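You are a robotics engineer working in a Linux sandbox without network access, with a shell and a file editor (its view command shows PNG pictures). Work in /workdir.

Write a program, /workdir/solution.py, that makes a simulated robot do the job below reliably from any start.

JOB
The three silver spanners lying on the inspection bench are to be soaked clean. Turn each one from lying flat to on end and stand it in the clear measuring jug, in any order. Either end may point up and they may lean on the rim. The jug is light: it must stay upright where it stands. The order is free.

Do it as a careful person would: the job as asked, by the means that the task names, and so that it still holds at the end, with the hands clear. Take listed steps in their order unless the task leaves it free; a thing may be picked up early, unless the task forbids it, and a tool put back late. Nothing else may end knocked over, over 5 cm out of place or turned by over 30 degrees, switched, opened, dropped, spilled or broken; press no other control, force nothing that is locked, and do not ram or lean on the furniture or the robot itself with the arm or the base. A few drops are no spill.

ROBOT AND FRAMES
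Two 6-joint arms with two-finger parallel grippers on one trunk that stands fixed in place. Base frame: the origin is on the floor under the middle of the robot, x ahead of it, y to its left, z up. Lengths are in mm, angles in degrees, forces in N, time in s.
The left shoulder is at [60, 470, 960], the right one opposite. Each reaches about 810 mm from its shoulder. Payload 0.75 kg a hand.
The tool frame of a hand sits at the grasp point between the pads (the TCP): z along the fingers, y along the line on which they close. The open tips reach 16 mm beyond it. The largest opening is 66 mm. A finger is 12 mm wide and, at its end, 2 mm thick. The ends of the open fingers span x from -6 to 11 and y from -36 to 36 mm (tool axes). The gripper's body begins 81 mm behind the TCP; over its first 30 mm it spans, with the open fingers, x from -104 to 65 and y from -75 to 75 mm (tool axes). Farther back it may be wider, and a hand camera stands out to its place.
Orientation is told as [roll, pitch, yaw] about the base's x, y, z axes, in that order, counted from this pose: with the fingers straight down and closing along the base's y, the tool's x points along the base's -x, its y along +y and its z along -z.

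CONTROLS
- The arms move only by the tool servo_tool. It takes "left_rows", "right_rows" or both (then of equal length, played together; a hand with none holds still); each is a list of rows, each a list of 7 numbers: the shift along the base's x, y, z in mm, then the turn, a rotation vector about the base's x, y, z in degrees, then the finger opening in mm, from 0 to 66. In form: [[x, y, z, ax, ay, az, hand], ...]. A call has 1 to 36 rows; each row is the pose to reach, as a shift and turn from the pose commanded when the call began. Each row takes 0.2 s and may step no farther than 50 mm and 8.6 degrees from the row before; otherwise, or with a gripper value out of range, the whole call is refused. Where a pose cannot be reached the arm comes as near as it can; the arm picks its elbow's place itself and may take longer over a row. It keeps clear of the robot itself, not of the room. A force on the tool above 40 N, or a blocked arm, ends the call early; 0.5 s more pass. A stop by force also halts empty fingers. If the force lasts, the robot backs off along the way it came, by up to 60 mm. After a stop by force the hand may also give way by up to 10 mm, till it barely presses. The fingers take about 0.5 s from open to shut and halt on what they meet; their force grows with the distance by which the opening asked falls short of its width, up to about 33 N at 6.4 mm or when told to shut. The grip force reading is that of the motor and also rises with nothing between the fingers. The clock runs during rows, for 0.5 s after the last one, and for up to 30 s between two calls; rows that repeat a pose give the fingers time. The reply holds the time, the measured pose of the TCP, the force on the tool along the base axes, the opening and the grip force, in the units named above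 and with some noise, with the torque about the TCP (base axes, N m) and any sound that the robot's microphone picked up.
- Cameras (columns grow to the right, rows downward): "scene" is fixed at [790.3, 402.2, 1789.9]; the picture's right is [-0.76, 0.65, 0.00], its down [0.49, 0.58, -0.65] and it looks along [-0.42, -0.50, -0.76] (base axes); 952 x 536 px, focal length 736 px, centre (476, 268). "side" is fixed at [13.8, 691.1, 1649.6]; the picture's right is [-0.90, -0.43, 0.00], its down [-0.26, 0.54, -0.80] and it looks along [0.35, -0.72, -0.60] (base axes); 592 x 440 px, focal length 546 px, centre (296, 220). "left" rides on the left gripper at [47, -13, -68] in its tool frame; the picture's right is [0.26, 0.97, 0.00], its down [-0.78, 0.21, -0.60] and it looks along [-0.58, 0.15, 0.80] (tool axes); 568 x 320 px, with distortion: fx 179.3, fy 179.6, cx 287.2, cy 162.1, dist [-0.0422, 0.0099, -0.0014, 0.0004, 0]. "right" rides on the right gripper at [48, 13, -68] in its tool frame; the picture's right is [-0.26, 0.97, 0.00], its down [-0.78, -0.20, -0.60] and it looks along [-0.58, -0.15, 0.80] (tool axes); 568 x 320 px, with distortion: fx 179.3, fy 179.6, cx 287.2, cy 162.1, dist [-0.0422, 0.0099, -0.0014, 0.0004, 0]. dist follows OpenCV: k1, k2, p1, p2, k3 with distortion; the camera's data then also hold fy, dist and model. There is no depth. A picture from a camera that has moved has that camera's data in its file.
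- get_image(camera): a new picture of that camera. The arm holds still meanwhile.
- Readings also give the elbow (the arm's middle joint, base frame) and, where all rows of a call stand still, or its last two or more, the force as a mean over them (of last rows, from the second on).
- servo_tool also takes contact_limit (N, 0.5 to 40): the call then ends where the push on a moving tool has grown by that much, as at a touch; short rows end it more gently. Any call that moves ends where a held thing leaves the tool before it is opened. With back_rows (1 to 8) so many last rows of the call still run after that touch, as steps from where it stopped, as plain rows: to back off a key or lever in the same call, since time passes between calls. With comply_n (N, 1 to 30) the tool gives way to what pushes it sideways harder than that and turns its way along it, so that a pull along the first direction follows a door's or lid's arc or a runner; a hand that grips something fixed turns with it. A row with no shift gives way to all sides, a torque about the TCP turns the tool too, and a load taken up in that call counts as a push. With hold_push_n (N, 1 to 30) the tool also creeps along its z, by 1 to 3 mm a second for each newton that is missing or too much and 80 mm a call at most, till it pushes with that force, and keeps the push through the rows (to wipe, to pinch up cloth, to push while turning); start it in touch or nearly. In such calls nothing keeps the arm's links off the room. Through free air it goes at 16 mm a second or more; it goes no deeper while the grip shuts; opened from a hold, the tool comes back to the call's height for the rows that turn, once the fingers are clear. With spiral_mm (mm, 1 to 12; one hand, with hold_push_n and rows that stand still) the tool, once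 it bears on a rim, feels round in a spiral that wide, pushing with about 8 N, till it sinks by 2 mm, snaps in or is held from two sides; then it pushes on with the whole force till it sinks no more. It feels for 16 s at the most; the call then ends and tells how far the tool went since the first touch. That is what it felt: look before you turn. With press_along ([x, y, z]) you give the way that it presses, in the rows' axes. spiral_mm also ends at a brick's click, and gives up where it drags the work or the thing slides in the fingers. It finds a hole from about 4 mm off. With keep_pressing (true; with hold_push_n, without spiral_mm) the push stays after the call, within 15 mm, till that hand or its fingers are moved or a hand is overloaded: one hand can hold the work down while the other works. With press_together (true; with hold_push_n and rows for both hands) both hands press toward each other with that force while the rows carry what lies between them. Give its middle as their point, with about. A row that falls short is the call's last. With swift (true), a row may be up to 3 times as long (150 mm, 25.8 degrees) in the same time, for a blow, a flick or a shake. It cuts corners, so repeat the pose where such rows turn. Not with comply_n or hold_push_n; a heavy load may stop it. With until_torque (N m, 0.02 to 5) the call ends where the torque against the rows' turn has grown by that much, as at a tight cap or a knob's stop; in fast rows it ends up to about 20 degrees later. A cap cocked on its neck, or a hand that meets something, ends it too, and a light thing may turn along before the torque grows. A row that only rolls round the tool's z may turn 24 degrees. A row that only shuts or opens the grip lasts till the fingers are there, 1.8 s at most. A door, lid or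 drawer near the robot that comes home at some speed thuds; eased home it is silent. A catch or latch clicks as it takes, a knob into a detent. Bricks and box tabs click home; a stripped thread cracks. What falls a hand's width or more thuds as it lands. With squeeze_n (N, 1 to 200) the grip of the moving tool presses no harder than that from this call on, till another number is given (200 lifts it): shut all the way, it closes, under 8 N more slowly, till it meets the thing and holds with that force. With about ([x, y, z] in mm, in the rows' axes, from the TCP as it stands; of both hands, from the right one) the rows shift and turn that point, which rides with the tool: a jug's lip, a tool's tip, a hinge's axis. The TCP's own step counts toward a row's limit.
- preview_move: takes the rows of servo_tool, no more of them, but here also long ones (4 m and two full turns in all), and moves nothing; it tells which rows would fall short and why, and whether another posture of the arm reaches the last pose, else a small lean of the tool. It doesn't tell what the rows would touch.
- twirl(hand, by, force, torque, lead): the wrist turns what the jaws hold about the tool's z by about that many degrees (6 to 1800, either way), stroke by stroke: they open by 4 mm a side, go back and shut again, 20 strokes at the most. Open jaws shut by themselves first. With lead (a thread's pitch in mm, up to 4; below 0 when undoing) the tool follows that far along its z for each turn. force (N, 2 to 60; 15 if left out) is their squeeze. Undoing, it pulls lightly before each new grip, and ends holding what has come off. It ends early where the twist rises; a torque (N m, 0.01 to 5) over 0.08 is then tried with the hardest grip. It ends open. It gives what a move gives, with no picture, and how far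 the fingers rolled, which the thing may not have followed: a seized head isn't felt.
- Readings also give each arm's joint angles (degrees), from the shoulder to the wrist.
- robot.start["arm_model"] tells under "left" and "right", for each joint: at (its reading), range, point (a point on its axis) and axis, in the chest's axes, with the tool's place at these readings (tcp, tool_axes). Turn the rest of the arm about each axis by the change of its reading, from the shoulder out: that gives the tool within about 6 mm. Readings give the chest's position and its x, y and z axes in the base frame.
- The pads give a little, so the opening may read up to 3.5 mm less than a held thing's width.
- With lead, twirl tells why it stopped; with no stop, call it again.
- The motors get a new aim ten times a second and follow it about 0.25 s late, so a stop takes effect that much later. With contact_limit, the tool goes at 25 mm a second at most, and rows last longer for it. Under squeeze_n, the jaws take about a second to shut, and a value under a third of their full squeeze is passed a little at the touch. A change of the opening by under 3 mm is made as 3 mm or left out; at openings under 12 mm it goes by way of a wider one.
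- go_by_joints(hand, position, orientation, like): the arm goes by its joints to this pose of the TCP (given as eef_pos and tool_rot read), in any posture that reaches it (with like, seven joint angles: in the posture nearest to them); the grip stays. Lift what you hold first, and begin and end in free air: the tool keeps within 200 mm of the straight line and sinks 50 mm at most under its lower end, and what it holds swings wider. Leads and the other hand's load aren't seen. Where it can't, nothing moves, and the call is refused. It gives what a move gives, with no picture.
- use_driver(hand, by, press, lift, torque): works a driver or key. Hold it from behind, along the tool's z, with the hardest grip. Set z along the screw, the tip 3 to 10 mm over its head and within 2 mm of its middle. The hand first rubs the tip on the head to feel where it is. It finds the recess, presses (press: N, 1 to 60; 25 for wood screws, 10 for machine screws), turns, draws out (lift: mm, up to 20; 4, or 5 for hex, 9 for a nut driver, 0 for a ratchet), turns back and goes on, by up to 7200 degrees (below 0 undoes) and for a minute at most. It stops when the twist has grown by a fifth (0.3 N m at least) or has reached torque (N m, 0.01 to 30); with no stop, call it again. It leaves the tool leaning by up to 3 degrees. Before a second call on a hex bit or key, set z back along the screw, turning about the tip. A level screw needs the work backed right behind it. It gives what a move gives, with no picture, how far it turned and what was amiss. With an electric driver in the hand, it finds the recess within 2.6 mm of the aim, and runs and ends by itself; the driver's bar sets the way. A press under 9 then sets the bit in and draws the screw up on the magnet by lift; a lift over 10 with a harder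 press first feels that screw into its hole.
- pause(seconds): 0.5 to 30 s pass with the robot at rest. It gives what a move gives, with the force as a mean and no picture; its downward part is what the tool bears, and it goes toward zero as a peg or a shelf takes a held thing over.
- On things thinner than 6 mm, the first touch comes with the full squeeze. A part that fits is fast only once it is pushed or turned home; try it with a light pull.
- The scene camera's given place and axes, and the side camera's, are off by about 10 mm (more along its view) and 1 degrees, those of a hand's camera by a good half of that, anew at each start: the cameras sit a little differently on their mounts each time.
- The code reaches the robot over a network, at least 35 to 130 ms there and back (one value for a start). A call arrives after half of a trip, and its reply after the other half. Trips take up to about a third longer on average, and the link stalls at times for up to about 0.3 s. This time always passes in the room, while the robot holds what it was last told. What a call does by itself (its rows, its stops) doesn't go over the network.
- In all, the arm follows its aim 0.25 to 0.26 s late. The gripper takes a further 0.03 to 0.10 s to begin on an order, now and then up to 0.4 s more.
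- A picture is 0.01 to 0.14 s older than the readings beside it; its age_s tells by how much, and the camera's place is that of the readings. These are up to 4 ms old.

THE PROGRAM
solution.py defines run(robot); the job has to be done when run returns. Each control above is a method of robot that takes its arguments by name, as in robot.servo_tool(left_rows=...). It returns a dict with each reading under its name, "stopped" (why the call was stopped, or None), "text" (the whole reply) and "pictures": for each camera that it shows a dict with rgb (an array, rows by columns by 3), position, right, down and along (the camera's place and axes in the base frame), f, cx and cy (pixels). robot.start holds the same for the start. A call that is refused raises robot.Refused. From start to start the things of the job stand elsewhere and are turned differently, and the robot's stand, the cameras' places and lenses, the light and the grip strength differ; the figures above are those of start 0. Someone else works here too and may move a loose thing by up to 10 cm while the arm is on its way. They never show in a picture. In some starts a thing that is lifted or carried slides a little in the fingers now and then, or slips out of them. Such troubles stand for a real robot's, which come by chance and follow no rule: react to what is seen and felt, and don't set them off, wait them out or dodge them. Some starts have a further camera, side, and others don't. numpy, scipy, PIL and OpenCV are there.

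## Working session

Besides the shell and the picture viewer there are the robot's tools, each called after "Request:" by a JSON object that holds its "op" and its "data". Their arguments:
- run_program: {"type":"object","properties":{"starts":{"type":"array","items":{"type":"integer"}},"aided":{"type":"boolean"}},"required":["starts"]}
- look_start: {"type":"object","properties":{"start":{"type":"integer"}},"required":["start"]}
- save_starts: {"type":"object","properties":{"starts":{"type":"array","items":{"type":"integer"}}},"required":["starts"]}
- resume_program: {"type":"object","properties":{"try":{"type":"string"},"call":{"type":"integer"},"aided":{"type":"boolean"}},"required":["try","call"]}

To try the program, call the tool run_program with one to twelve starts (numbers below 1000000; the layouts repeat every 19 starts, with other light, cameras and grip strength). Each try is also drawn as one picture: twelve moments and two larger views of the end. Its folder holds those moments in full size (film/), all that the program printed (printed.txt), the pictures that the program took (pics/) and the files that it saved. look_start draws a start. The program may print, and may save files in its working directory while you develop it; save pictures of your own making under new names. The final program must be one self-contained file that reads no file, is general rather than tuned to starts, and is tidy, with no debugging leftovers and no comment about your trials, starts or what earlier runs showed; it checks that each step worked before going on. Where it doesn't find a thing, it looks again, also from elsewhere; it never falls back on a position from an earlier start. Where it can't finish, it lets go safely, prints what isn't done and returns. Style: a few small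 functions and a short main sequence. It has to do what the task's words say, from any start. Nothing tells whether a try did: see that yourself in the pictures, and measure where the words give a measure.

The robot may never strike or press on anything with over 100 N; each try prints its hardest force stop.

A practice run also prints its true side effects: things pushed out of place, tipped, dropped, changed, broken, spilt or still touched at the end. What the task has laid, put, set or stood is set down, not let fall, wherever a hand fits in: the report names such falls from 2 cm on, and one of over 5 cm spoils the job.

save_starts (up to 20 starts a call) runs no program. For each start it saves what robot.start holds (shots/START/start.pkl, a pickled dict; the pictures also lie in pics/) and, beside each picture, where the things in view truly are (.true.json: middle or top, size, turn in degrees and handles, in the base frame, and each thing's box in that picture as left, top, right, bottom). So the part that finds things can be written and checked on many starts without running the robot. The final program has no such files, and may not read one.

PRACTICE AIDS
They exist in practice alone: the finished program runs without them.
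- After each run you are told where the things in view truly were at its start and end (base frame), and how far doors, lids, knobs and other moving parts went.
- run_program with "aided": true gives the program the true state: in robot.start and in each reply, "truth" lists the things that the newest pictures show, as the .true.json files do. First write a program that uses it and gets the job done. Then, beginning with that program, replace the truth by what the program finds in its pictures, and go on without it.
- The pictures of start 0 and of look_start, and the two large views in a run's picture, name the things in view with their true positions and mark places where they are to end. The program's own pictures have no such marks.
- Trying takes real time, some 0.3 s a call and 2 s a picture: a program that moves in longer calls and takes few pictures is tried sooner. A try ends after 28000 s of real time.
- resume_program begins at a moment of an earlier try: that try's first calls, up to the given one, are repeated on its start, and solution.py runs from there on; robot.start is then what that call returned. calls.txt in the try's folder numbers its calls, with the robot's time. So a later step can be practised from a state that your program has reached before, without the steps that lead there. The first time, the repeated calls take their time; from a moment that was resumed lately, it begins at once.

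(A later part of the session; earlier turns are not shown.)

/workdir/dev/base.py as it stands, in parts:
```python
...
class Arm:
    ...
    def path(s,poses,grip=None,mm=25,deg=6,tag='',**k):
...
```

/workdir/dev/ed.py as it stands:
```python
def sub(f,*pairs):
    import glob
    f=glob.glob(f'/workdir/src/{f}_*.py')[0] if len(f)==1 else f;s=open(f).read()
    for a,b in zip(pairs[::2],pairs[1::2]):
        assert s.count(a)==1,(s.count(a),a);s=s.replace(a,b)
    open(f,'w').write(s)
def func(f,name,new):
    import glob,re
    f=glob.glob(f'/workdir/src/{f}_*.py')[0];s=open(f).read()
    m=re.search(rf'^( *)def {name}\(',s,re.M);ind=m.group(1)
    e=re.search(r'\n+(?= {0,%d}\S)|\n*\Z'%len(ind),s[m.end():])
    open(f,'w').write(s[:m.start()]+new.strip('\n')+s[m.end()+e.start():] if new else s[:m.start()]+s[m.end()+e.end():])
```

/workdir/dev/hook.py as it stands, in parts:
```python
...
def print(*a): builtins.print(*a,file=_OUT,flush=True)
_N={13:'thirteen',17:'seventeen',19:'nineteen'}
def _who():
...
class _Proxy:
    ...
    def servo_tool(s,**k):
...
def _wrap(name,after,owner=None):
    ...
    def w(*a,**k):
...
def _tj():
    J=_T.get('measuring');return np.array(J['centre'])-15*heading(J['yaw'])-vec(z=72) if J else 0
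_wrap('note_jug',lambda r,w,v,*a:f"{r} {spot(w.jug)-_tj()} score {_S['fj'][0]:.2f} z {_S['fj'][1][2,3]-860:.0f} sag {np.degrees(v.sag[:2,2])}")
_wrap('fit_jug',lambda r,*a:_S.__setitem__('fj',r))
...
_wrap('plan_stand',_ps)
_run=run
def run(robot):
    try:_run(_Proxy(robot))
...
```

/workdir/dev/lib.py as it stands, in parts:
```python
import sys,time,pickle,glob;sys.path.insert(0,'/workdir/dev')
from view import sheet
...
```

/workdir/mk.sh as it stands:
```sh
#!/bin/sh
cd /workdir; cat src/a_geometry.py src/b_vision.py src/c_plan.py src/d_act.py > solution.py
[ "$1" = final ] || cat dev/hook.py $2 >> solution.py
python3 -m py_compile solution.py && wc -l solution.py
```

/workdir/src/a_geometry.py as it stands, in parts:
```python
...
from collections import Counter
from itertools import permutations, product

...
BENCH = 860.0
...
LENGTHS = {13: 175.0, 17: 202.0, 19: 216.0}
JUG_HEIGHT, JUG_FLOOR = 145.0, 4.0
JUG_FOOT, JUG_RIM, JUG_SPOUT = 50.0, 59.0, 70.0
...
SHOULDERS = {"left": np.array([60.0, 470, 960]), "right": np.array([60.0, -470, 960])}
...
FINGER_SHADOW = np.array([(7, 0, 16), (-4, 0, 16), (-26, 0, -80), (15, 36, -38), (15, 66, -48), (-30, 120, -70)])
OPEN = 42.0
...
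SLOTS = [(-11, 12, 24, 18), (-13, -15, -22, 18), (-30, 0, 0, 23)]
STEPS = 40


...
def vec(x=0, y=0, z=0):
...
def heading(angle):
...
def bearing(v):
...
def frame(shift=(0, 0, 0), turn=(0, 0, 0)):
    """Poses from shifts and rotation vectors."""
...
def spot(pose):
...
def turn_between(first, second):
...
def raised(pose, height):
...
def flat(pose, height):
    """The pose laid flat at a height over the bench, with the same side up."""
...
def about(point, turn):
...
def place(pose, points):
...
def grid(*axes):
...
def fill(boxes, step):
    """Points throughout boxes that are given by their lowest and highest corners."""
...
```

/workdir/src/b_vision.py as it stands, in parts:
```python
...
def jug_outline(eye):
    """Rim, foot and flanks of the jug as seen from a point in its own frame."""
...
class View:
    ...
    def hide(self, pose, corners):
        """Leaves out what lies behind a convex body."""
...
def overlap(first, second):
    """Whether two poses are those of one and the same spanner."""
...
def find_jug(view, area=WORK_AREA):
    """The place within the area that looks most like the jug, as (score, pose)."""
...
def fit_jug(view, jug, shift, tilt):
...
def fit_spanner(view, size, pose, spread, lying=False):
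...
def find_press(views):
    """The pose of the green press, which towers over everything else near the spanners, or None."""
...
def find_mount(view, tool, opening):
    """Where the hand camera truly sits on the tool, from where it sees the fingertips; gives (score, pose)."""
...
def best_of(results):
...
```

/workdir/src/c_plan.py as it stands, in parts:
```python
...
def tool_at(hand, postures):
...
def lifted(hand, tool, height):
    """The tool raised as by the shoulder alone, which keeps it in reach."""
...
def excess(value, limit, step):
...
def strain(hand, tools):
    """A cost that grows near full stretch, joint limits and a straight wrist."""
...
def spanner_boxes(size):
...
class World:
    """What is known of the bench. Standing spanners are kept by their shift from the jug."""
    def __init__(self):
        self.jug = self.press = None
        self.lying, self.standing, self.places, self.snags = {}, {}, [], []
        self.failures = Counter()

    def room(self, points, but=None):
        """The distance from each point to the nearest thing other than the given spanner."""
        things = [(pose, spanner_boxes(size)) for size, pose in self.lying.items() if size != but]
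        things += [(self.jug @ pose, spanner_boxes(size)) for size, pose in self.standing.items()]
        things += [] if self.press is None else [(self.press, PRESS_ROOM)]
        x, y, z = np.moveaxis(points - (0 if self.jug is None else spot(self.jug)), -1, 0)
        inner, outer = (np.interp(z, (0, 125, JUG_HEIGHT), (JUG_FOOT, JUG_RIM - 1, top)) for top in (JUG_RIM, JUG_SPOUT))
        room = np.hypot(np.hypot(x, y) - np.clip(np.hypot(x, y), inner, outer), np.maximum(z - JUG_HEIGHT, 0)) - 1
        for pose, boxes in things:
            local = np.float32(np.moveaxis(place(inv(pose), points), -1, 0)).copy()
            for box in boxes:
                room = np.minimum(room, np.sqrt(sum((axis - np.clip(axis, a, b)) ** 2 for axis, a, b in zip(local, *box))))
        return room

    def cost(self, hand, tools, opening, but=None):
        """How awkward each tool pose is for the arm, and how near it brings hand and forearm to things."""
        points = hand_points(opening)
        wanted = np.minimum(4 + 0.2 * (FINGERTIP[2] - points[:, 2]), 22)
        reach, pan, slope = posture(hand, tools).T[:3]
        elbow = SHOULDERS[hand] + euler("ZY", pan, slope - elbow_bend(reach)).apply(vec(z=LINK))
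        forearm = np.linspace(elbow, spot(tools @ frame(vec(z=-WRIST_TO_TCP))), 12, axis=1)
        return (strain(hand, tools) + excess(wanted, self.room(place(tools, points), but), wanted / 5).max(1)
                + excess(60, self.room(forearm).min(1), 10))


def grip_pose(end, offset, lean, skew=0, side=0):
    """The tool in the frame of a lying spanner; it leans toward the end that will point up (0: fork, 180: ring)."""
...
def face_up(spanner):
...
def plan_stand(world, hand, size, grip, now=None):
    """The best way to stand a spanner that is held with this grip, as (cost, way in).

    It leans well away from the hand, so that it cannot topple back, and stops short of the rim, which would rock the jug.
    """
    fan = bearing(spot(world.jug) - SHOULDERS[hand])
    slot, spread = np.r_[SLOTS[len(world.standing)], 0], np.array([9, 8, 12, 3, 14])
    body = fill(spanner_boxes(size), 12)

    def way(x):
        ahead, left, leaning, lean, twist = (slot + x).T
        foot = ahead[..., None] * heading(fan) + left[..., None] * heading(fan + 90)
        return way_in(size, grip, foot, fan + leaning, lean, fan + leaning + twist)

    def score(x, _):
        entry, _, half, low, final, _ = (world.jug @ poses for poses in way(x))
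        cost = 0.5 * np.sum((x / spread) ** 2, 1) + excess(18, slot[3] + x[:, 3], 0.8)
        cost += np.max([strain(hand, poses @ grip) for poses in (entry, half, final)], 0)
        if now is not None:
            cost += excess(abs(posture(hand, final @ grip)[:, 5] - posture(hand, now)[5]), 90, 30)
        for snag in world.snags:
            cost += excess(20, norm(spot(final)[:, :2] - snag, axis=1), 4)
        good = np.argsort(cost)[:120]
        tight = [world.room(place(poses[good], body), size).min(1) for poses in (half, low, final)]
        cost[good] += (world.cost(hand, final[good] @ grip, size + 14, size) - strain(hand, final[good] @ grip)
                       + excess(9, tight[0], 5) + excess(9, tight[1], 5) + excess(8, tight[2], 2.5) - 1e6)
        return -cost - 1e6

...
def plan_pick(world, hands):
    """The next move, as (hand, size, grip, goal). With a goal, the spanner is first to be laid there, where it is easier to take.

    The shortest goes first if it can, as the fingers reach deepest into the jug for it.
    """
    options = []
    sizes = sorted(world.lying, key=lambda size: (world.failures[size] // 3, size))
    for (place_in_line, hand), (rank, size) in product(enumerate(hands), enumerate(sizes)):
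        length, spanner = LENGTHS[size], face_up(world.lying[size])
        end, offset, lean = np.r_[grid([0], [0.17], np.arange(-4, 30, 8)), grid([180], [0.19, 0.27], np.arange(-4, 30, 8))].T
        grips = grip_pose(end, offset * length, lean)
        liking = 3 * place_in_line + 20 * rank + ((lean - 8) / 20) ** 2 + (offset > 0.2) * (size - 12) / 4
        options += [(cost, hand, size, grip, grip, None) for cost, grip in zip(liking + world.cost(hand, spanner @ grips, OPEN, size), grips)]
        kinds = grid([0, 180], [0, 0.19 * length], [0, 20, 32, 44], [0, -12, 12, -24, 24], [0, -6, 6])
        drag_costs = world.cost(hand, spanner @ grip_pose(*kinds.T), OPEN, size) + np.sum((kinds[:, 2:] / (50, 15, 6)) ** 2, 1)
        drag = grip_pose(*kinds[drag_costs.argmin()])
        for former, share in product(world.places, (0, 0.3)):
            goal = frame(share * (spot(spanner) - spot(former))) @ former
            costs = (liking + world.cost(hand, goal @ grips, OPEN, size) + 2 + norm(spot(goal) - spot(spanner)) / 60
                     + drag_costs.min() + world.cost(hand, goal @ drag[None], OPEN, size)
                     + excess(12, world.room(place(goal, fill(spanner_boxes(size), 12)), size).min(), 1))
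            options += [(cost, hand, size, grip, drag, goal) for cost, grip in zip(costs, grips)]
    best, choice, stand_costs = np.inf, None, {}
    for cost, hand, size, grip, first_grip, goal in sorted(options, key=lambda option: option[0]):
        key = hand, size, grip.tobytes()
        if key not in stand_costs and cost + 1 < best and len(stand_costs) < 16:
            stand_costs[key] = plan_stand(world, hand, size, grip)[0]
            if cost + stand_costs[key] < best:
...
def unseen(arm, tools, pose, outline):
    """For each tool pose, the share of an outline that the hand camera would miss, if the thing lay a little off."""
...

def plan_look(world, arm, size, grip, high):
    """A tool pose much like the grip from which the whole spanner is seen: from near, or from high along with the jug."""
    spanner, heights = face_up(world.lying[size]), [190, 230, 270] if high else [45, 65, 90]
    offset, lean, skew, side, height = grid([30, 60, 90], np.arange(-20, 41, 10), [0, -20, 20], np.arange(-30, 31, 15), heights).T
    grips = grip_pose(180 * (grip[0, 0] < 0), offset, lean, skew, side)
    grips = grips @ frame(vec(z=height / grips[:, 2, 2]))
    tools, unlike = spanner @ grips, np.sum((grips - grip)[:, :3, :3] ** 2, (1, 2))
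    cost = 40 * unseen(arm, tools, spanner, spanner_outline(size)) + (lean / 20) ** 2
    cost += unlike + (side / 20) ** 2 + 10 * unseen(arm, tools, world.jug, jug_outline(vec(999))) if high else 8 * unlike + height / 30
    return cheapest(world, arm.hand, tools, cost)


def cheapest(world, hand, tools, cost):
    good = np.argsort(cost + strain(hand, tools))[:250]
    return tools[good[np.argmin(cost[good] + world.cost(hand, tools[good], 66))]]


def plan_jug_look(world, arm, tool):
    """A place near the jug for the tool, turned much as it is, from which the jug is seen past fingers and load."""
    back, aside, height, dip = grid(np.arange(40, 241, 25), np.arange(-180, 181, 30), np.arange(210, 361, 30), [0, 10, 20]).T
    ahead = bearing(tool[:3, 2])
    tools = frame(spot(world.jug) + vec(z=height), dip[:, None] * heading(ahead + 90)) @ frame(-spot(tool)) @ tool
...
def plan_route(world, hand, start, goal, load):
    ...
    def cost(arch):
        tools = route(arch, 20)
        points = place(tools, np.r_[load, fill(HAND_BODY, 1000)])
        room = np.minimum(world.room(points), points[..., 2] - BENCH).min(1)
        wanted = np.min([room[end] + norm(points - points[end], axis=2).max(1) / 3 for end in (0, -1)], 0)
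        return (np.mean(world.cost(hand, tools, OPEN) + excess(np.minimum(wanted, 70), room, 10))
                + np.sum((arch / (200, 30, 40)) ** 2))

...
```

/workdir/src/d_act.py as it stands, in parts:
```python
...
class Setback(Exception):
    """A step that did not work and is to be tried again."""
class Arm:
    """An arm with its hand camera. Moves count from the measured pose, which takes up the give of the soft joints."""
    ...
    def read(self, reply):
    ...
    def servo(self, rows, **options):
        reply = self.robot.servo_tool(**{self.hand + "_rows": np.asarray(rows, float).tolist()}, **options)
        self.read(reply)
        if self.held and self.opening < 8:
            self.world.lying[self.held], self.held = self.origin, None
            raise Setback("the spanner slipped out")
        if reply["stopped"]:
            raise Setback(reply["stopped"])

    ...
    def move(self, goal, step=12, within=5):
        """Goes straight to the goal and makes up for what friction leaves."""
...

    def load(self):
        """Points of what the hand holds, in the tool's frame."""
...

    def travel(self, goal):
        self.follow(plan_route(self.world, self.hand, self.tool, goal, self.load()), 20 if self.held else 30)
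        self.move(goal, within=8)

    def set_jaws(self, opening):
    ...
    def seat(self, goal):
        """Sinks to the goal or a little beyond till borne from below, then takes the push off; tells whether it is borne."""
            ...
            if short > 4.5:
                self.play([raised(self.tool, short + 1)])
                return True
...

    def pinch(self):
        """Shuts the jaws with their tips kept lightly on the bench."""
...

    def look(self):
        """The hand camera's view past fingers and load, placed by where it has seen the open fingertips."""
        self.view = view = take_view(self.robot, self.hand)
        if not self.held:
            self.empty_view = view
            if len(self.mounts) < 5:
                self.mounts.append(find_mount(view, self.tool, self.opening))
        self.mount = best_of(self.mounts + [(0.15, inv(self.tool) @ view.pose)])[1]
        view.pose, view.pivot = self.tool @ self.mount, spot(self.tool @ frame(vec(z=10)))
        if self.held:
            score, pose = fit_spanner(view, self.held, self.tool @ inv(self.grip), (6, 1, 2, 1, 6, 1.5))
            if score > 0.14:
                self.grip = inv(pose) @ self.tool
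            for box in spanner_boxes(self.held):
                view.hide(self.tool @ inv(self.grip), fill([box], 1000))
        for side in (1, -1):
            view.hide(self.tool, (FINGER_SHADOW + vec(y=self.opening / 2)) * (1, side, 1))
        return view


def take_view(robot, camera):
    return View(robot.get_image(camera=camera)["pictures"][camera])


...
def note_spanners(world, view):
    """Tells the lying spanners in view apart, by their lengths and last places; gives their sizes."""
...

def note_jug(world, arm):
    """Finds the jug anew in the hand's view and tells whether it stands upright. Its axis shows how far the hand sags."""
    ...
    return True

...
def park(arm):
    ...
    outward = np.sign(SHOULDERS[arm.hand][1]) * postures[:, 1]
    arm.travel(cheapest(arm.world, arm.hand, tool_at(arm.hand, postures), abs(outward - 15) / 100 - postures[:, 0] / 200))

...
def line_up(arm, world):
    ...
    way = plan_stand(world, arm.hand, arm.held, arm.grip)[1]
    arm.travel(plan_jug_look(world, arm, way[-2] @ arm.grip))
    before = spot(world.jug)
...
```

View /tmp/s.png

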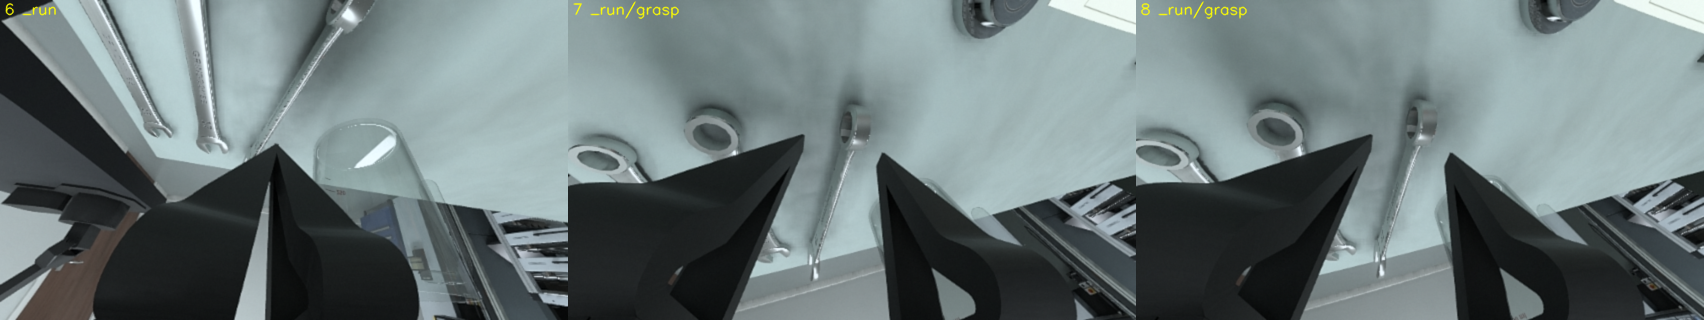

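```bash
cd /workdir && for r in 015_start7 015_start9 016_start4 016_start7 017_start0 017_start4; do echo == $r; grep -E -A12 '^plan_stand' runs/$r/out.txt | grep -E '^plan_stand' | sed -E 's/ +/ /g; s/ q.*//' | tr '\n' ';'; echo; grep -E '\[(thirt|seven|ninet)[^y]*y[-0-9]+ t[0-9]+ z-?[0-9]{1,2}\]' runs/$r/out.txt | grep -v -E ' t(1?[0-9]|17[0-9]|180) z' | grep -E ' z-?[0-2]?[0-9]\]' | sed -E 's/ +/ /g; s/ [lr] n[0-9]+ d\[[^]]*\] p\[[^]]*\] F\[[^]]*\]//' | cut -c1-170 | grep -E 'o(2[5-9]|3|4)|seat' | tail -9; done
```

```text
== 015_start7
plan_stand: 3.6 foot[-6. 9.] lean19 az23 tool35;plan_stand: 2.0 foot[-16. -20.] lean20 az-9 tool-15;
 #98 181s seat/move o11.9 [thirt [539 116 949] y161 t75 z2]
 #99 181s stand/seat o11.9 [thirt [538 115 950] y162 t74 z5]
 #100 183s stand/set_jaws o25.8 [thirt [537 111 948] y153 t73 z2]
 #101 185s stand/move o25.8 [thirt [535 105 947] y139 t74 z1]
 #128 240s seat/move o15.6 [seven [509 67 964] y134 t79 z3]
 #130 242s stand/set_jaws o29.6 [seven [516 71 963] y152 t76 z2]
== 015_start9
plan_stand: 8.6 foot[-2. 12.] lean17 az30 tool45;plan_stand: 3.1 foot[-13. -16.] lean19 az-21 tool-40;plan_stand: 6.9 foot[-27. 5.] lean20 az31 tool40;
 #40 73s stand/set_jaws o27.2 [thirt [504 -51 949] y60 t74 z3]
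 #68 127s seat/move o17.8 [seven [533 -95 962] y19 t73 z2]
 #69 128s seat/move o17.8 [seven [534 -94 962] y19 t72 z2]
 #70 129s stand/seat o17.8 [seven [534 -95 964] y18 t72 z5]
 #71 130s stand/set_jaws o31.9 [seven [537 -93 960] y19 t70 z2]
 #127 237s seat/move o20.9 [ninet [483 -64 967] y76 t69 z4]
 #128 238s stand/seat o20.9 [ninet [482 -66 966] y76 t68 z4]
 #129 239s stand/set_jaws o34.9 [ninet [488 -65 960] y69 t61 z1] [thirt [516 -61 948] y32 t75 z1]
 #130 241s stand/move o34.7 [ninet [506 -70 956] y52 t56 z3] [thirt [521 -70 947] y11 t77 z0]
== 016_start4
plan_stand: 25.0 foot[13. 23.] lean11 az-17 tool14;plan_stand: 10.3 foot[ -4. -22.] lean13 az-7 tool-11;plan_stand: 8.0 foot[-20. 9.] lean18 az26 tool9;
 #40 77s seat/move o11.6 [thirt [641 -4 951] y113 t85 z3]
 #41 78s stand/seat o11.6 [thirt [641 -2 951] y115 t84 z3]
 #42 80s stand/set_jaws o25.6 [thirt [592 9 937] y8 t124 z1]
 #194 383s stand/move o29.8 [seven [539 -12 948] y-3 t123 z-1] [thirt [543 -1 935] y2 t123 z-1]
 #259 491s stand/set_jaws o32.0 [ninet [603 4 998] y-153 t86 z28]
 #260 493s stand/move o32.0 [ninet [608 0 998] y-173 t82 z29]
== 016_start7
plan_stand: 0.5 foot[ 1. 14.] lean15 az29 tool44;plan_stand: 1.0 foot[ -6. -17.] lean16 az-15 tool-14;plan_stand: 6.9 foot[-32. -3.] lean29 az9 tool12;
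 #53 91s stand/seat o11.6 [thirt [534 119 947] y173 t69 z3]
 #84 151s seat/move o15.6 [seven [510 71 965] y135 t83 z3]
 #85 152s stand/seat o15.6 [seven [508 71 965] y135 t82 z3]
 #86 153s stand/set_jaws o29.9 [seven [525 74 963] y164 t78 z2]
 #120 215s stand/set_jaws o32.0 [ninet [513 108 958] y155 t59 z2] [thirt [533 117 946] y168 t71 z1]
== 017_start0
plan_stand: 6.9 foot[-5. 7.] lean19 az16 tool26;plan_stand: 1.1 foot[-25. -13.] lean18 az-21 tool-24;plan_stand: 8.4 foot[-35. 8.] lean18 az-13 tool-17;
 #37 60s set_jaws/servo o27.5 [thirt [554 -55 948] y53 t73 z2]
 #38 62s move/servo o27.5 [thirt [553 -56 948] y54 t73 z2]
 #112 185s set_jaws/servo o32.6 [seven [565 -90 951] y28 t56 z3] [thirt [552 -55 948] y55 t73 z2]
 #167 277s set_jaws/servo o35.2 [ninet [559 -82 960] y19 t59 z4] [seven [565 -97 951] y33 t57 z2]
== 017_start4
plan_stand: 17.5 foot[-15. 2.] lean18 az9 tool12;plan_stand: 10.6 foot[-28. -12.] lean18 az-12 tool14;plan_stand: 13.9 foot[-39. -6.] lean18 az-2 tool11;
 #110 196s set_jaws/servo o25.6 [thirt [625 -4 946] y149 t68 z3]
 #145 254s seat/servo o15.8 [seven [585 -8 960] y127 t73 z0]
 #146 256s set_jaws/servo o29.8 [seven [606 1 950] y146 t56 z3] [thirt [626 6 946] y158 t68 z3]
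 #186 319s set_jaws/servo o31.8 [ninet [597 -6 957] y135 t60 z-2] [seven [609 2 951] y145 t59 z1] [thirt [623 8 946] y160 t68 z3]
```

```bash
cd /workdir && cp -r src src_017 && cat > /tmp/e.py <<'E'
import sys;sys.path.insert(0,'/workdir/dev')
from ed import *
sub('a','STEPS = 40\n','''# How far the left and the right arm swing inward, one survey after the other, while something is missing.
LOOKOUTS = [(-15, -15), (30, -15), (-15, 30), (60, -15), (-15, 60), (10, 10)]
STEPS = 60
''')
sub('c','''        self.lying, self.standing, self.places, self.snags = {}, {}, [], []
        self.failures = Counter()''','''        self.lying, self.standing, self.places, self.snags = {}, {}, [], []
        self.jug_lost, self.surveys, self.tries = True, 0, Counter()''',
'''    def cost(self, hand, tools, opening, but=None):
        """How awkward each tool pose is for the arm, and how near it brings hand and forearm to things."""''',
'''    def cost(self, hand, tools, but=None):
        return strain(hand, tools) + self.crowding(hand, tools, OPEN, but)

    def crowding(self, hand, tools, opening, but=None):
        """A cost that grows as hand and forearm come near things."""''',
'''        return (strain(hand, tools) + excess(wanted, self.room(place(tools, points), but), wanted / 5).max(1)
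                + excess(60, self.room(forearm).min(1), 10))''',
'''        return excess(wanted, self.room(place(tools, points), but), wanted / 5).max(1) + excess(60, self.room(forearm).min(1), 10)''',
'''(world.cost(hand, final[good] @ grip, size + 14, size) - strain(hand, final[good] @ grip)
''','''(world.crowding(hand, final[good] @ grip, size + 14, size)
''',
'SLOTS[len(world.standing)]','SLOTS[len(world.standing.keys() - {size})]',
'(world.failures[size] // 3, size)','(world.tries[size] // 4, size)',
'''        length, spanner = LENGTHS[size], face_up(world.lying[size])
        end, offset, lean = np.r_[grid([0], [0.17], np.arange(-4, 30, 8)), grid([180], [0.19, 0.27], np.arange(-4, 30, 8))].T
        grips = grip_pose(end, offset * length, lean)
        liking = 3 * place_in_line + 20 * rank + ((lean - 8) / 20) ** 2 + (offset > 0.2) * (size - 12) / 4
''','''        spanner, near = face_up(world.lying[size]), 52 - 1.8 * size
        end, offset, lean = np.r_[grid([0], [near], range(-4, 38, 8)), grid([180], [near + 5, near + 20], range(-4, 38, 8))].T
        grips = grip_pose(end, offset, lean)
        liking = 3 * place_in_line + 20 * rank + ((lean - 8) / 20) ** 4 + (offset - near) / 15
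''',
'world.cost(hand, spanner @ grips, OPEN, size)','world.cost(hand, spanner @ grips, size)',
'[0, 0.19 * length]','[0, near]',
'grip_pose(*kinds.T), OPEN, size)','grip_pose(*kinds.T), size)',
'goal @ grips, OPEN, size)','goal @ grips, size)',
'goal @ drag[None], OPEN, size)','goal @ drag[None], size)',
'world.cost(hand, tools, OPEN) + excess','world.cost(hand, tools) + excess',
'''def plan_look(world, arm, size, grip, high):
    """A tool pose much''','''def plan_looks(world, arm, size, grip, high):
    """Tool poses much''')
func('c','cheapest','''def cheapest(world, hand, tools, cost):
    """Yields the cheapest of the tool poses, then two more that lie well away from those before."""
    cost = cost + strain(hand, tools)
    for _ in range(3):
        good = np.argsort(cost)[:250]
        best = tools[good[np.argmin(cost[good] + world.crowding(hand, tools[good], 66))]]
        yield best
        cost += excess(150, norm(spot(tools) - spot(best), axis=1), 20)
''')
func('c','plan_jug_look','''def plan_jug_looks(world, arm, tool):
    """Places over the bench for the tool, turned much as it is, from which the jug is seen past fingers and load."""
    back, aside, height, dip = grid(range(40, 241, 25), range(-180, 181, 30), range(210, 361, 30), [0, 10, 20]).T
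    ahead = bearing(tool[:3, 2])
    tools = frame(spot(world.jug) + vec(z=height), dip[:, None] * heading(ahead + 90)) @ frame(-spot(tool)) @ tool
    tools = frame(place(frame(turn=vec(z=ahead)), vec(-back, aside))) @ tools
    astray = np.min([norm((spot(tools) - spot(pose))[:, :2], axis=1) for pose in [world.jug, *world.places]], 0)
    cost = (20 * unseen(arm, tools, world.jug, jug_outline(vec(999))) + norm(vec(back, aside, height - 180), axis=1) / 40
            + dip / 15 + excess(70, world.room(place(tools, arm.load())).min(1), 8) + excess(astray, 60, 40))
    return cheapest(world, arm.hand, tools, cost)
''')
sub('d','''        reply = self.robot.servo_tool(**{self.hand + "_rows": np.asarray(rows, float).tolist()}, **options)
        self.read(reply)
        if self.held and self.opening < 8:
''','''        try:
            reply = self.robot.servo_tool(**{self.hand + "_rows": np.asarray(rows, float).tolist()}, **options)
        except self.robot.Refused as refusal:
            raise Setback(refusal) from None
        self.read(reply)
        if self.held and self.opening < 1.2:
''','''    def load(self):''','''    def reach(self, goal, step=12, within=5):
        self.move(goal, step, within)
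        if norm(spot(goal) - spot(self.tool)) > within + 15 or norm(turn_between(self.tool, goal)) > 10:
            raise Setback("the arm did not get there")

    def load(self):''',
'self.move(goal, within=8)','self.reach(goal, within=8)',
'raised(self.tool, short + 1)','raised(self.tool, min(short + 1, 20))')
func('d','look','''    def look(self):
        """The hand camera's view past fingers and load, placed by where it has seen the open fingertips."""
        self.view = view = take_view(self.robot, self.hand)
        if not self.held:
            self.empty_view = view
            if len(self.mounts) < 5:
                self.mounts.append(find_mount(view, self.tool, self.opening))
        self.mount = best_of(self.mounts + [(0.15, inv(self.tool) @ view.pose)])[1]
        view.pose, view.pivot = self.tool @ self.mount, spot(self.tool @ frame(vec(z=10)))
        if self.held:
            self.note_slide()
            for box in spanner_boxes(self.held):
                view.hide(self.tool @ inv(self.grip), fill([box], 1000))
        for side in (1, -1):
            view.hide(self.tool, (FINGER_SHADOW + vec(y=self.opening / 2)) * (1, side, 1))
        return view

    def note_slide(self):
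        score, pose = fit_spanner(self.view, self.held, self.tool @ inv(self.grip), (6, 1, 2, 1, 6, 1.5))
        grip = inv(pose) @ self.tool
        if score > 0.17 and (norm(turn_between(grip, self.grip)) > 6 or norm(spot(grip) - spot(self.grip)) > 14):
            self.grip = grip
''')
s=open('/workdir/src/d_act.py').read()
s=s[:s.index('def note_jug(')]+'''def note_jug(world, arm, least=0.18):
    """Finds the jug anew in the hand's view and tells whether it stands upright. Its axis shows how far the hand sags."""
    score, pose = fit_jug(arm.view, world.jug, 14, 2.5)
    if score < 0.25 and (moved := find_jug(arm.view, world.jug[:2, 3] + [[-130], [130]]))[0] > max(0.23, score + 0.03):
        pose = moved[1]
    score, pose = fit_jug(arm.view, flat(pose, 0), 8, 2.5)
    if score < least or abs(spot(inv(pose) @ arm.tool)[2] - arm.tool[2, 3] + BENCH) > 20:
        return False
    sag = np.degrees(np.cross(pose[:3, 2], vec(z=1)))
    upright = about(spot(arm.tool), sag)
    arm.sag, arm.tool, arm.view.pose = frame(turn=sag) @ arm.sag, upright @ arm.tool, upright @ arm.view.pose
    world.jug = frame((*spot(upright @ pose)[:2], BENCH))
    return True


def check_jug(arm, world, tool):
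    """Looks at the jug from one place after another till it is seen standing."""
    for lookout, least in zip(plan_jug_looks(world, arm, tool), (0.19, 0.17, 0.14)):
        arm.travel(lookout)
        arm.look()
        if note_jug(world, arm, least):
            return
    world.jug_lost = True
    raise Setback("the jug is not in sight")


def park(arm, inward=-15):
    """Folds the arm up high over its shoulder, away from the bench's things."""
    postures = grid([340, 400, 460], range(-60, 61, 15), [10, 20], [0], [100], [0])
    astray = abs(postures[:, 1] + inward * np.sign(SHOULDERS[arm.hand][1]))
    arm.travel(next(cheapest(arm.world, arm.hand, tool_at(arm.hand, postures), astray / 30 - postures[:, 0] / 200)))


def survey(robot, arms, world):
    """Looks the bench over with every camera; each time but the first from other places."""
    world.surveys += 1
    if world.surveys > 1:
        swings = dict(zip(SHOULDERS, LOOKOUTS[world.surveys - 2]))
        for arm in sorted(arms, key=lambda arm: swings[arm.hand]):
            park(arm, swings[arm.hand])
    fixed = [take_view(robot, camera) for camera in ("scene", "side") if camera in robot.start["pictures"]]
    near = [arm.look() for arm in arms]
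    if world.press is None:
        world.press = find_press(fixed)
    for views, least in ((fixed, 0.18), (near, 0.24)):
        score, jug = best_of(map(find_jug, views if world.jug_lost else []))
        if score > least:
            world.jug, world.jug_lost = frame((*spot(jug)[:2], BENCH)), False
    for i, view in enumerate(fixed + near):
        if i == 0 or len(world.lying) + len(world.standing) < len(LENGTHS):
            note_spanners(world, view)


# ---------------------------------------------------------------- the job

def choose(arms, world):
    """Looks at the next spanner from above, with the arm that suits it put first; gives (size, grip, where to lay it first or None)."""
    hand, size, grip, _ = plan_pick(world, [arm.hand for arm in arms])
    arms.sort(key=lambda arm: arm.hand != hand)
    arm, other = arms
    world.tries[size] += 1
    if min(norm((spot(other.tool) - spot(pose))[:2]) for pose in (world.lying[size], world.jug)) < 400:
        park(other)
    for lookout in plan_looks(world, arm, size, grip, high=True):
        arm.travel(lookout)
        arm.look()
        note_jug(world, arm)
        seen = note_spanners(world, arm.view)
        for pose in (face_up(world.lying[size]) for size in seen):
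            if len(world.places) < 4 and not any(overlap(pose, known) for known in world.places):
                world.places.append(pose)
        if size in seen:
            return plan_pick(world, [hand])[1:]
    world.lying.pop(size, None)
    raise Setback("the spanner is not where it was")


def grasp(arm, world, size, grip):
    """Checks the spanner's place from near, then sets the fingertips on the bench astride its shank and shuts them."""
    arm.travel(next(plan_looks(world, arm, size, grip, high=False)))
    score, seen = fit_spanner(arm.look(), size, world.lying[size], (12, 12, 4, 2, 2.5, 4), lying=True)
    if score < max(0.55 - 0.1 * world.tries[size], 0.2) or norm(spot(seen) - spot(world.lying[size])) > 30:
        raise Setback("the spanner has moved")
    spanner = world.lying[size] = flat(seen, 6)
    tool = face_up(spanner) @ grip
    arm.reach(raised(tool, 30))
    arm.reach(raised(tool, 18), 6, 3)
    arm.seat(tool)
    arm.pinch()
    if not 1.2 < arm.opening < 1.2 * size + 1:
        raise Setback("the fingers missed the shank")
    arm.held, arm.grip, arm.origin = size, inv(spanner) @ tool, world.lying.pop(size)
    world.standing.pop(size, None)
    world.tries[size], world.snags, world.surveys = 0, [], 1


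def lay_down(arm, world, goal):
    """Carries the spanner low to a place on the bench and lets go. One that is held on its edge is rolled over first."""
    tool = goal @ arm.grip
    if arm.tool[2, 3] < BENCH + 60:
        arm.move(raised(arm.tool, 18), 8)
    else:
        arm.travel(lifted(arm.hand, tool, 70))
    arm.reach(raised(tool, 24), 8)
    arm.seat(tool)
    size = arm.held
    if arm.opening < 8:
        rolled = raised(about(spot(goal), np.outer([30, -30], goal[:3, 0])) @ arm.tool, 10)
        arm.move(rolled[world.cost(arm.hand, rolled).argmin()])
    arm.held, world.lying[size] = None, goal
    arm.set_jaws(arm.opening + 20)
    back_off(arm)


def line_up(arm, world):
    """Turns the held spanner on end beside the jug, looks at both, and brings it over the mouth; gives the way in."""
    if arm.tool[2, 3] < BENCH + 60:
        arm.move(lifted(arm.hand, arm.tool, 130), within=30)
    arm.look()
    before = spot(world.jug)
    check_jug(arm, world, plan_stand(world, arm.hand, arm.held, arm.grip)[1][-2] @ arm.grip)
    if norm(spot(world.jug) - before) > 45:
        raise Setback("the jug has moved")
    way = plan_stand(world, arm.hand, arm.held, arm.grip, arm.tool)[1]
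    arm.travel(world.jug @ way[0] @ arm.grip)
    arm.look()
    return way


def stand(arm, world, way):
    """Lowers the spanner till it is felt on the jug's floor, lets it lean on the rim and draws the hand out."""
    *descent, floor, _ = (world.jug @ pose @ arm.grip for pose in way)
    for tool in descent:
        arm.move(tool, 10, 5)
        if arm.tool[2, 3] > tool[2, 3] + 8:
            break
    if arm.tool[2, 3] > descent[-1][2, 3] + 8 or not arm.seat(floor) or arm.tool[2, 3] > floor[2, 3] + 16 + 4 * len(world.snags):
        world.snags.append(spot(world.jug @ way[-2])[:2])
        raise Setback("the spanner did not reach the jug's floor")
    world.standing[arm.held], arm.held = way[-1], None
    arm.set_jaws(arm.opening + 14)
    back_off(arm)
    check_jug(arm, world, arm.tool)


def back_off(arm):
    """Rises clear of jug or bench. Fingers that are shut on nothing, or are in the jug, open only afterwards."""
    points = place(arm.tool, arm.load()) - spot(arm.world.jug)
    depth = JUG_HEIGHT + 30 - points[:, 2].min()
    in_jug = depth > 0 and points[:, 2].max() > 70 and norm(points[:, :2], axis=1).min() < JUG_SPOUT
    if arm.held:
        if in_jug:
            arm.move(lifted(arm.hand, arm.tool, depth), within=10)
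        return
    if in_jug:
        arm.move(raised(arm.tool, 35) @ frame(vec(z=-12)), 6, 12)
        arm.move(raised(arm.tool, 25) @ frame(vec(z=-90)), within=25)
    elif arm.tool[2, 3] < BENCH + 200:
        if arm.jaws == 0 and arm.opening > 1.2:
            arm.set_jaws(OPEN)
        arm.move(lifted(arm.hand, arm.tool, 60), within=25)
    arm.set_jaws(OPEN)


def next_step(robot, arms, world, last):
    arm = arms[0]
    if arm.held:
        world.tries[arm.held] += 1
        if last or world.jug_lost or world.tries[arm.held] > 4 or arm.opening < 8:
            lay_down(arm, world, arm.origin)
        else:
            stand(arm, world, line_up(arm, world))
    elif last:
        park(arm)
    elif world.lying and not world.jug_lost:
        size, grip, goal = choose(arms, world)
        grasp(arms[0], world, size, grip)
        if goal is not None:
            lay_down(arms[0], world, goal @ grip @ inv(arms[0].grip))
    else:
        survey(robot, arms, world)
        return not world.missing() or world.surveys > len(LOOKOUTS) and (world.jug_lost or not world.lying)


def run(robot):
    world = World()
    arms = sorted((Arm(robot, hand, world) for hand in SHOULDERS), key=lambda arm: abs(arm.tool[1, 3]))
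    for steps_left in range(STEPS, 0, -1):
        try:
            if next_step(robot, arms, world, last=steps_left <= 4):
                break
        except Setback as setback:
            print("Trying again:", setback)
            with suppress(Setback):
                back_off(arms[0])
    for part in world.missing():
        print("Not done:", part)
'''
open('/workdir/src/d_act.py','w').write(s)
sub('a','from itertools','from contextlib import suppress\nfrom itertools')
sub('c','''        self.jug = self.press = None
''','''        self.jug, self.press = frame(), None
''','points - (0 if self.jug is None else spot(self.jug))','points - spot(self.jug)',
'''    def room(self''','''    def missing(self):
        """The parts of the job that are not known to be done."""
        sizes = [size for size in LENGTHS if size in self.lying or size not in self.standing]
        return [f"standing the {size} mm spanner in the jug" for size in sizes] + ["finding the jug upright"] * self.jug_lost

    def room(self''')
sub('d','LOOKOUTS[world.surveys - 2]','LOOKOUTS[(world.surveys - 2) % len(LOOKOUTS)]')
sub('/workdir/dev/hook.py',"_run=run\n","""def _seat(r,arm,goal):
    if arm.held and _who().endswith('stand'):
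        T=_T.get(_N[arm.held]);a=arm.look();f=fit_jug(a,arm.world.jug,8,2.5)
        return f"{r} high {arm.tool[2,3]-goal[2,3]:.0f} true {T['foot_top_z'][0]-860 if T else 0} jugz {_S.get('jz',0):.0f} inside score {f[0]:.2f} {spot(f[1])-spot(arm.world.jug)}"
_wrap('seat',_seat,Arm)
_run=run
""","""lambda r,w,v,*a:f"{r} {spot(w.jug)-_tj()} score {_S['fj'][0]:.2f} z {_S['fj'][1][2,3]-860:.0f} sag""","""lambda r,w,v,*a:_S.__setitem__('jz',v.tool[2,3]-860-spot(inv(_S['fj'][1])@_LOG[-1]['tool'])[2]) or f"{r} {spot(w.jug)-_tj()} score {_S['fj'][0]:.2f} z {_S['jz']:.0f} sag""")
E
python3 /tmp/e.py && ./mk.sh && cat > lg.sh <<'E'
#!/bin/sh
for f in /workdir/runs/$1*/out.txt; do echo "== $f"; grep -E -e '^(Trying|Trace|  File|[A-Za-z]*Error|Not|seat:)' -e 'measu' -e 'stopped' -e 'note_jug: False' -e 'stand/set_jaws' -e "${2:-XXX}" $f | sed -E 's/ \([0-9.]+s\)//; s/ +/ /g; s/\[ /[/g; s/ [lr] n[0-9]+ d\[[^]]*\] p\[[^]]*\] F\[[^]]*\]//; s/; the commanded pose is now the measured one//' | cut -c1-190; done
E
```

```text
991 solution.py
```

Request:
{"op": "run_program", "data": {"starts": [2,3,6,10,16,1], "aided": true}}

```text
start 2: the program ran to its end; ended at 257 s after 156 calls; force stops 0; side effects: none; picture: runs/020_start2/film.png
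truly, at the start (base frame, mm): nineteen millimetre spanner middle [417.0, -205.0, 865.0], turned -135.0 degrees; measuring jug middle [477.0, -321.0, 932.0], turned -45.0 degrees; seventeen millimetre spanner middle [375.0, -163.0, 865.0], turned -135.0 degrees; thirteen millimetre spanner middle [332.0, -120.0, 864.0], turned -135.0 degrees
truly, at the end (base frame, mm): nineteen millimetre spanner middle [482.0, -304.0, 963.0], turned -167.0 degrees; measuring jug middle [474.0, -322.0, 932.0], turned -47.0 degrees; seventeen millimetre spanner middle [479.0, -319.0, 951.0], turned -6.0 degrees; thirteen millimetre spanner middle [477.0, -287.0, 946.0], turned 46.0 degrees
truly, parts that move: press ram slides from 0 (shut) to 60 (open) mm: -0 at the start, -0 to -0 on the way, -0 at the end; press lever turns from 0 (shut) to 100 (open) degrees: -0 at the start, -0 to -0 on the way, -0 at the end

start 3: the program ran to its end; ended at 221 s after 133 calls; force stops 0; side effects: none; picture: runs/020_start3/film.png
truly, at the start (base frame, mm): nineteen millimetre spanner middle [417.0, -205.0, 865.0], turned -135.0 degrees; measuring jug middle [477.0, -321.0, 932.0], turned -45.0 degrees; seventeen millimetre spanner middle [375.0, -163.0, 865.0], turned -135.0 degrees; thirteen millimetre spanner middle [332.0, -120.0, 864.0], turned -135.0 degrees; press ram middle [573.0, -7.0, 1052.0], slid to -0.0 (shut 0.0, open 60.0)
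truly, at the end (base frame, mm): nineteen millimetre spanner middle [475.0, -309.0, 958.0], turned -168.0 degrees; measuring jug middle [473.0, -323.0, 932.0], turned -46.0 degrees; seventeen millimetre spanner middle [484.0, -317.0, 952.0], turned 26.0 degrees; thirteen millimetre spanner middle [484.0, -283.0, 949.0], turned 45.0 degrees
truly, parts that move: press ram slides from 0 (shut) to 60 (open) mm: -0 at the start, -0 to -0 on the way, -0 at the end; press lever turns from 0 (shut) to 100 (open) degrees: -0 at the start, -0 to -0 on the way, -0 at the end

start 6: the program ran to its end; ended at 386 s after 210 calls; force stops 0; side effects: none; picture: runs/020_start6/film.png
truly, at the start (base frame, mm): nineteen millimetre spanner middle [440.0, 0.0, 865.0], turned -90.0 degrees; measuring jug middle [565.0, -40.0, 932.0], turned 0.0 degrees; seventeen millimetre spanner middle [380.0, 0.0, 865.0], turned -90.0 degrees; thirteen millimetre spanner middle [320.0, 0.0, 864.0], turned -90.0 degrees; press ram middle [410.0, 250.0, 1052.0], slid to -0.0 (shut 0.0, open 60.0); press lever middle [452.0, 306.0, 1180.0], turned to -0.0 degrees (shut 0.0, open 100.0); steel end plug middle [550.0, 170.0, 871.0], turned -90.0 degrees
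truly, at the end (base frame, mm): nineteen millimetre spanner middle [562.0, -54.0, 955.0], turned 157.0 degrees; measuring jug middle [564.0, -41.0, 932.0], turned 0.0 degrees; seventeen millimetre spanner middle [567.0, -37.0, 951.0], turned 45.0 degrees; thirteen millimetre spanner middle [555.0, -22.0, 944.0], turned 64.0 degrees; press lever middle [452.0, 306.0, 1180.0], turned to -0.0 degrees (shut 0.0, open 100.0); press ram middle [410.0, 250.0, 1052.0], slid to -0.0 (shut 0.0, open 60.0); oil can middle [410.0, 550.0, 953.0], turned -15.0 degrees
truly, parts that move: press ram slides from 0 (shut) to 60 (open) mm: -0 at the start, -0 to -0 on the way, -0 at the end; press lever turns from 0 (shut) to 100 (open) degrees: -0 at the start, -0 to -0 on the way, -0 at the end; jaw drawer slides from 0 (shut) to 380 (open) mm: 0 at the start, 0 to 0 on the way, 0 at the end

start 10: the program ran to its end; ended at 327 s after 185 calls; force stops 0; side effects: none; picture: runs/020_start10/film.png
truly, at the start (base frame, mm): nineteen millimetre spanner middle [440.0, 50.0, 865.0], turned -90.0 degrees; measuring jug middle [565.0, 10.0, 932.0], turned 0.0 degrees; seventeen millimetre spanner middle [380.0, 50.0, 865.0], turned -90.0 degrees; thirteen millimetre spanner middle [320.0, 50.0, 864.0], turned -90.0 degrees; press ram middle [410.0, 300.0, 1052.0], slid to -0.0 (shut 0.0, open 60.0); press lever middle [452.0, 356.0, 1180.0], turned to -0.0 degrees (shut 0.0, open 100.0); steel end plug middle [550.0, 220.0, 871.0], turned -90.0 degrees
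truly, at the end (base frame, mm): nineteen millimetre spanner middle [555.0, -2.0, 958.0], turned 131.0 degrees; measuring jug middle [564.0, 12.0, 932.0], turned 0.0 degrees; seventeen millimetre spanner middle [561.0, -5.0, 952.0], turned 148.0 degrees; thirteen millimetre spanner middle [574.0, 23.0, 944.0], turned 160.0 degrees; press lever middle [452.0, 356.0, 1180.0], turned to -0.0 degrees (shut 0.0, open 100.0); press ram middle [410.0, 300.0, 1052.0], slid to -0.0 (shut 0.0, open 60.0); oil can middle [410.0, 600.0, 953.0], turned -15.0 degrees
truly, parts that move: press ram slides from 0 (shut) to 60 (open) mm: -0 at the start, -0 to -0 on the way, -0 at the end; press lever turns from 0 (shut) to 100 (open) degrees: -0 at the start, -0 to -0 on the way, -0 at the end; jaw drawer slides from 0 (shut) to 380 (open) mm: 0 at the start, 0 to 0 on the way, 0 at the end; toggle clamp bar turns from -3 (shut) to 100 (open) degrees: 81.1 at the start, 81.1 to 81.1 on the way, 81.1 at the end

start 16: the program ran to its end; ended at 263 s after 152 calls; force stops 0; side effects: none; picture: runs/020_start16/film.png
truly, at the start (base frame, mm): nineteen millimetre spanner middle [490.0, 100.0, 865.0], turned -90.0 degrees; measuring jug middle [615.0, 60.0, 932.0], turned 0.0 degrees; seventeen millimetre spanner middle [430.0, 100.0, 865.0], turned -90.0 degrees; thirteen millimetre spanner middle [370.0, 100.0, 864.0], turned -90.0 degrees; press ram middle [460.0, 350.0, 1052.0], slid to -0.0 (shut 0.0, open 60.0); press lever middle [502.0, 406.0, 1180.0], turned to -0.0 degrees (shut 0.0, open 100.0); steel end plug middle [600.0, 270.0, 871.0], turned -90.0 degrees
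truly, at the end (base frame, mm): nineteen millimetre spanner middle [602.0, 54.0, 958.0], turned 121.0 degrees; measuring jug middle [614.0, 66.0, 932.0], turned -5.0 degrees; seventeen millimetre spanner middle [605.0, 49.0, 951.0], turned 137.0 degrees; thirteen millimetre spanner middle [621.0, 60.0, 944.0], turned 150.0 degrees; press lever middle [502.0, 406.0, 1180.0], turned to -0.0 degrees (shut 0.0, open 100.0); press ram middle [460.0, 350.0, 1052.0], slid to -0.0 (shut 0.0, open 60.0); oil can middle [460.0, 650.0, 953.0], turned -15.0 degrees
truly, parts that move: press ram slides from 0 (shut) to 60 (open) mm: -0 at the start, -0 to -0 on the way, -0 at the end; press lever turns from 0 (shut) to 100 (open) degrees: -0 at the start, -0 to -0 on the way, -0 at the end; jaw drawer slides from 0 (shut) to 380 (open) mm: 0 at the start, 0 to 0 on the way, 0 at the end

start 1: the program ran to its end; ended at 275 s after 166 calls; force stops 0; side effects: none; picture: runs/020_start1/film.png
truly, at the start (base frame, mm): nineteen millimetre spanner middle [390.0, 0.0, 865.0], turned -90.0 degrees; measuring jug middle [515.0, -40.0, 932.0], turned 0.0 degrees; seventeen millimetre spanner middle [330.0, 0.0, 865.0], turned -90.0 degrees; thirteen millimetre spanner middle [270.0, 0.0, 864.0], turned -90.0 degrees; press lever middle [402.0, 306.0, 1180.0], turned to -0.0 degrees (shut 0.0, open 100.0); press ram middle [360.0, 250.0, 1052.0], slid to -0.0 (shut 0.0, open 60.0); oil can middle [360.0, 550.0, 953.0], turned -15.0 degrees; rubber stamp middle [550.0, 430.0, 899.0], turned -10.0 degrees; steel end plug middle [495.0, 315.0, 871.0], turned 50.0 degrees; oil pad tin middle [535.0, 560.0, 870.0], turned -90.0 degrees; degreaser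 spray bottle trigger middle [680.0, 601.0, 1040.0], turned to -0.0 degrees (shut 0.0, open 20.0); steel end plug middle [510.0, 240.0, 871.0], turned -20.0 degrees
truly, at the end (base frame, mm): nineteen millimetre spanner middle [515.0, -49.0, 955.0], turned 148.0 degrees; measuring jug middle [514.0, -40.0, 932.0], turned 0.0 degrees; seventeen millimetre spanner middle [524.0, -36.0, 953.0], turned 58.0 degrees; thirteen millimetre spanner middle [510.0, -10.0, 948.0], turned 60.0 degrees; press lever middle [402.0, 306.0, 1180.0], turned to -0.0 degrees (shut 0.0, open 100.0); press ram middle [360.0, 250.0, 1052.0], slid to -0.0 (shut 0.0, open 60.0); oil can middle [360.0, 550.0, 953.0], turned -15.0 degrees
truly, parts that move: press lever turns from 0 (shut) to 100 (open) degrees: -0 at the start, -0 to -0 on the way, -0 at the end; press ram slides from 0 (shut) to 60 (open) mm: -0 at the start, -0 to -0 on the way, -0 at the end; degreaser spray bottle trigger turns from 0 (shut) to 20 (open) degrees: -0 at the start, -0 to -0 on the way, -0 at the end
```

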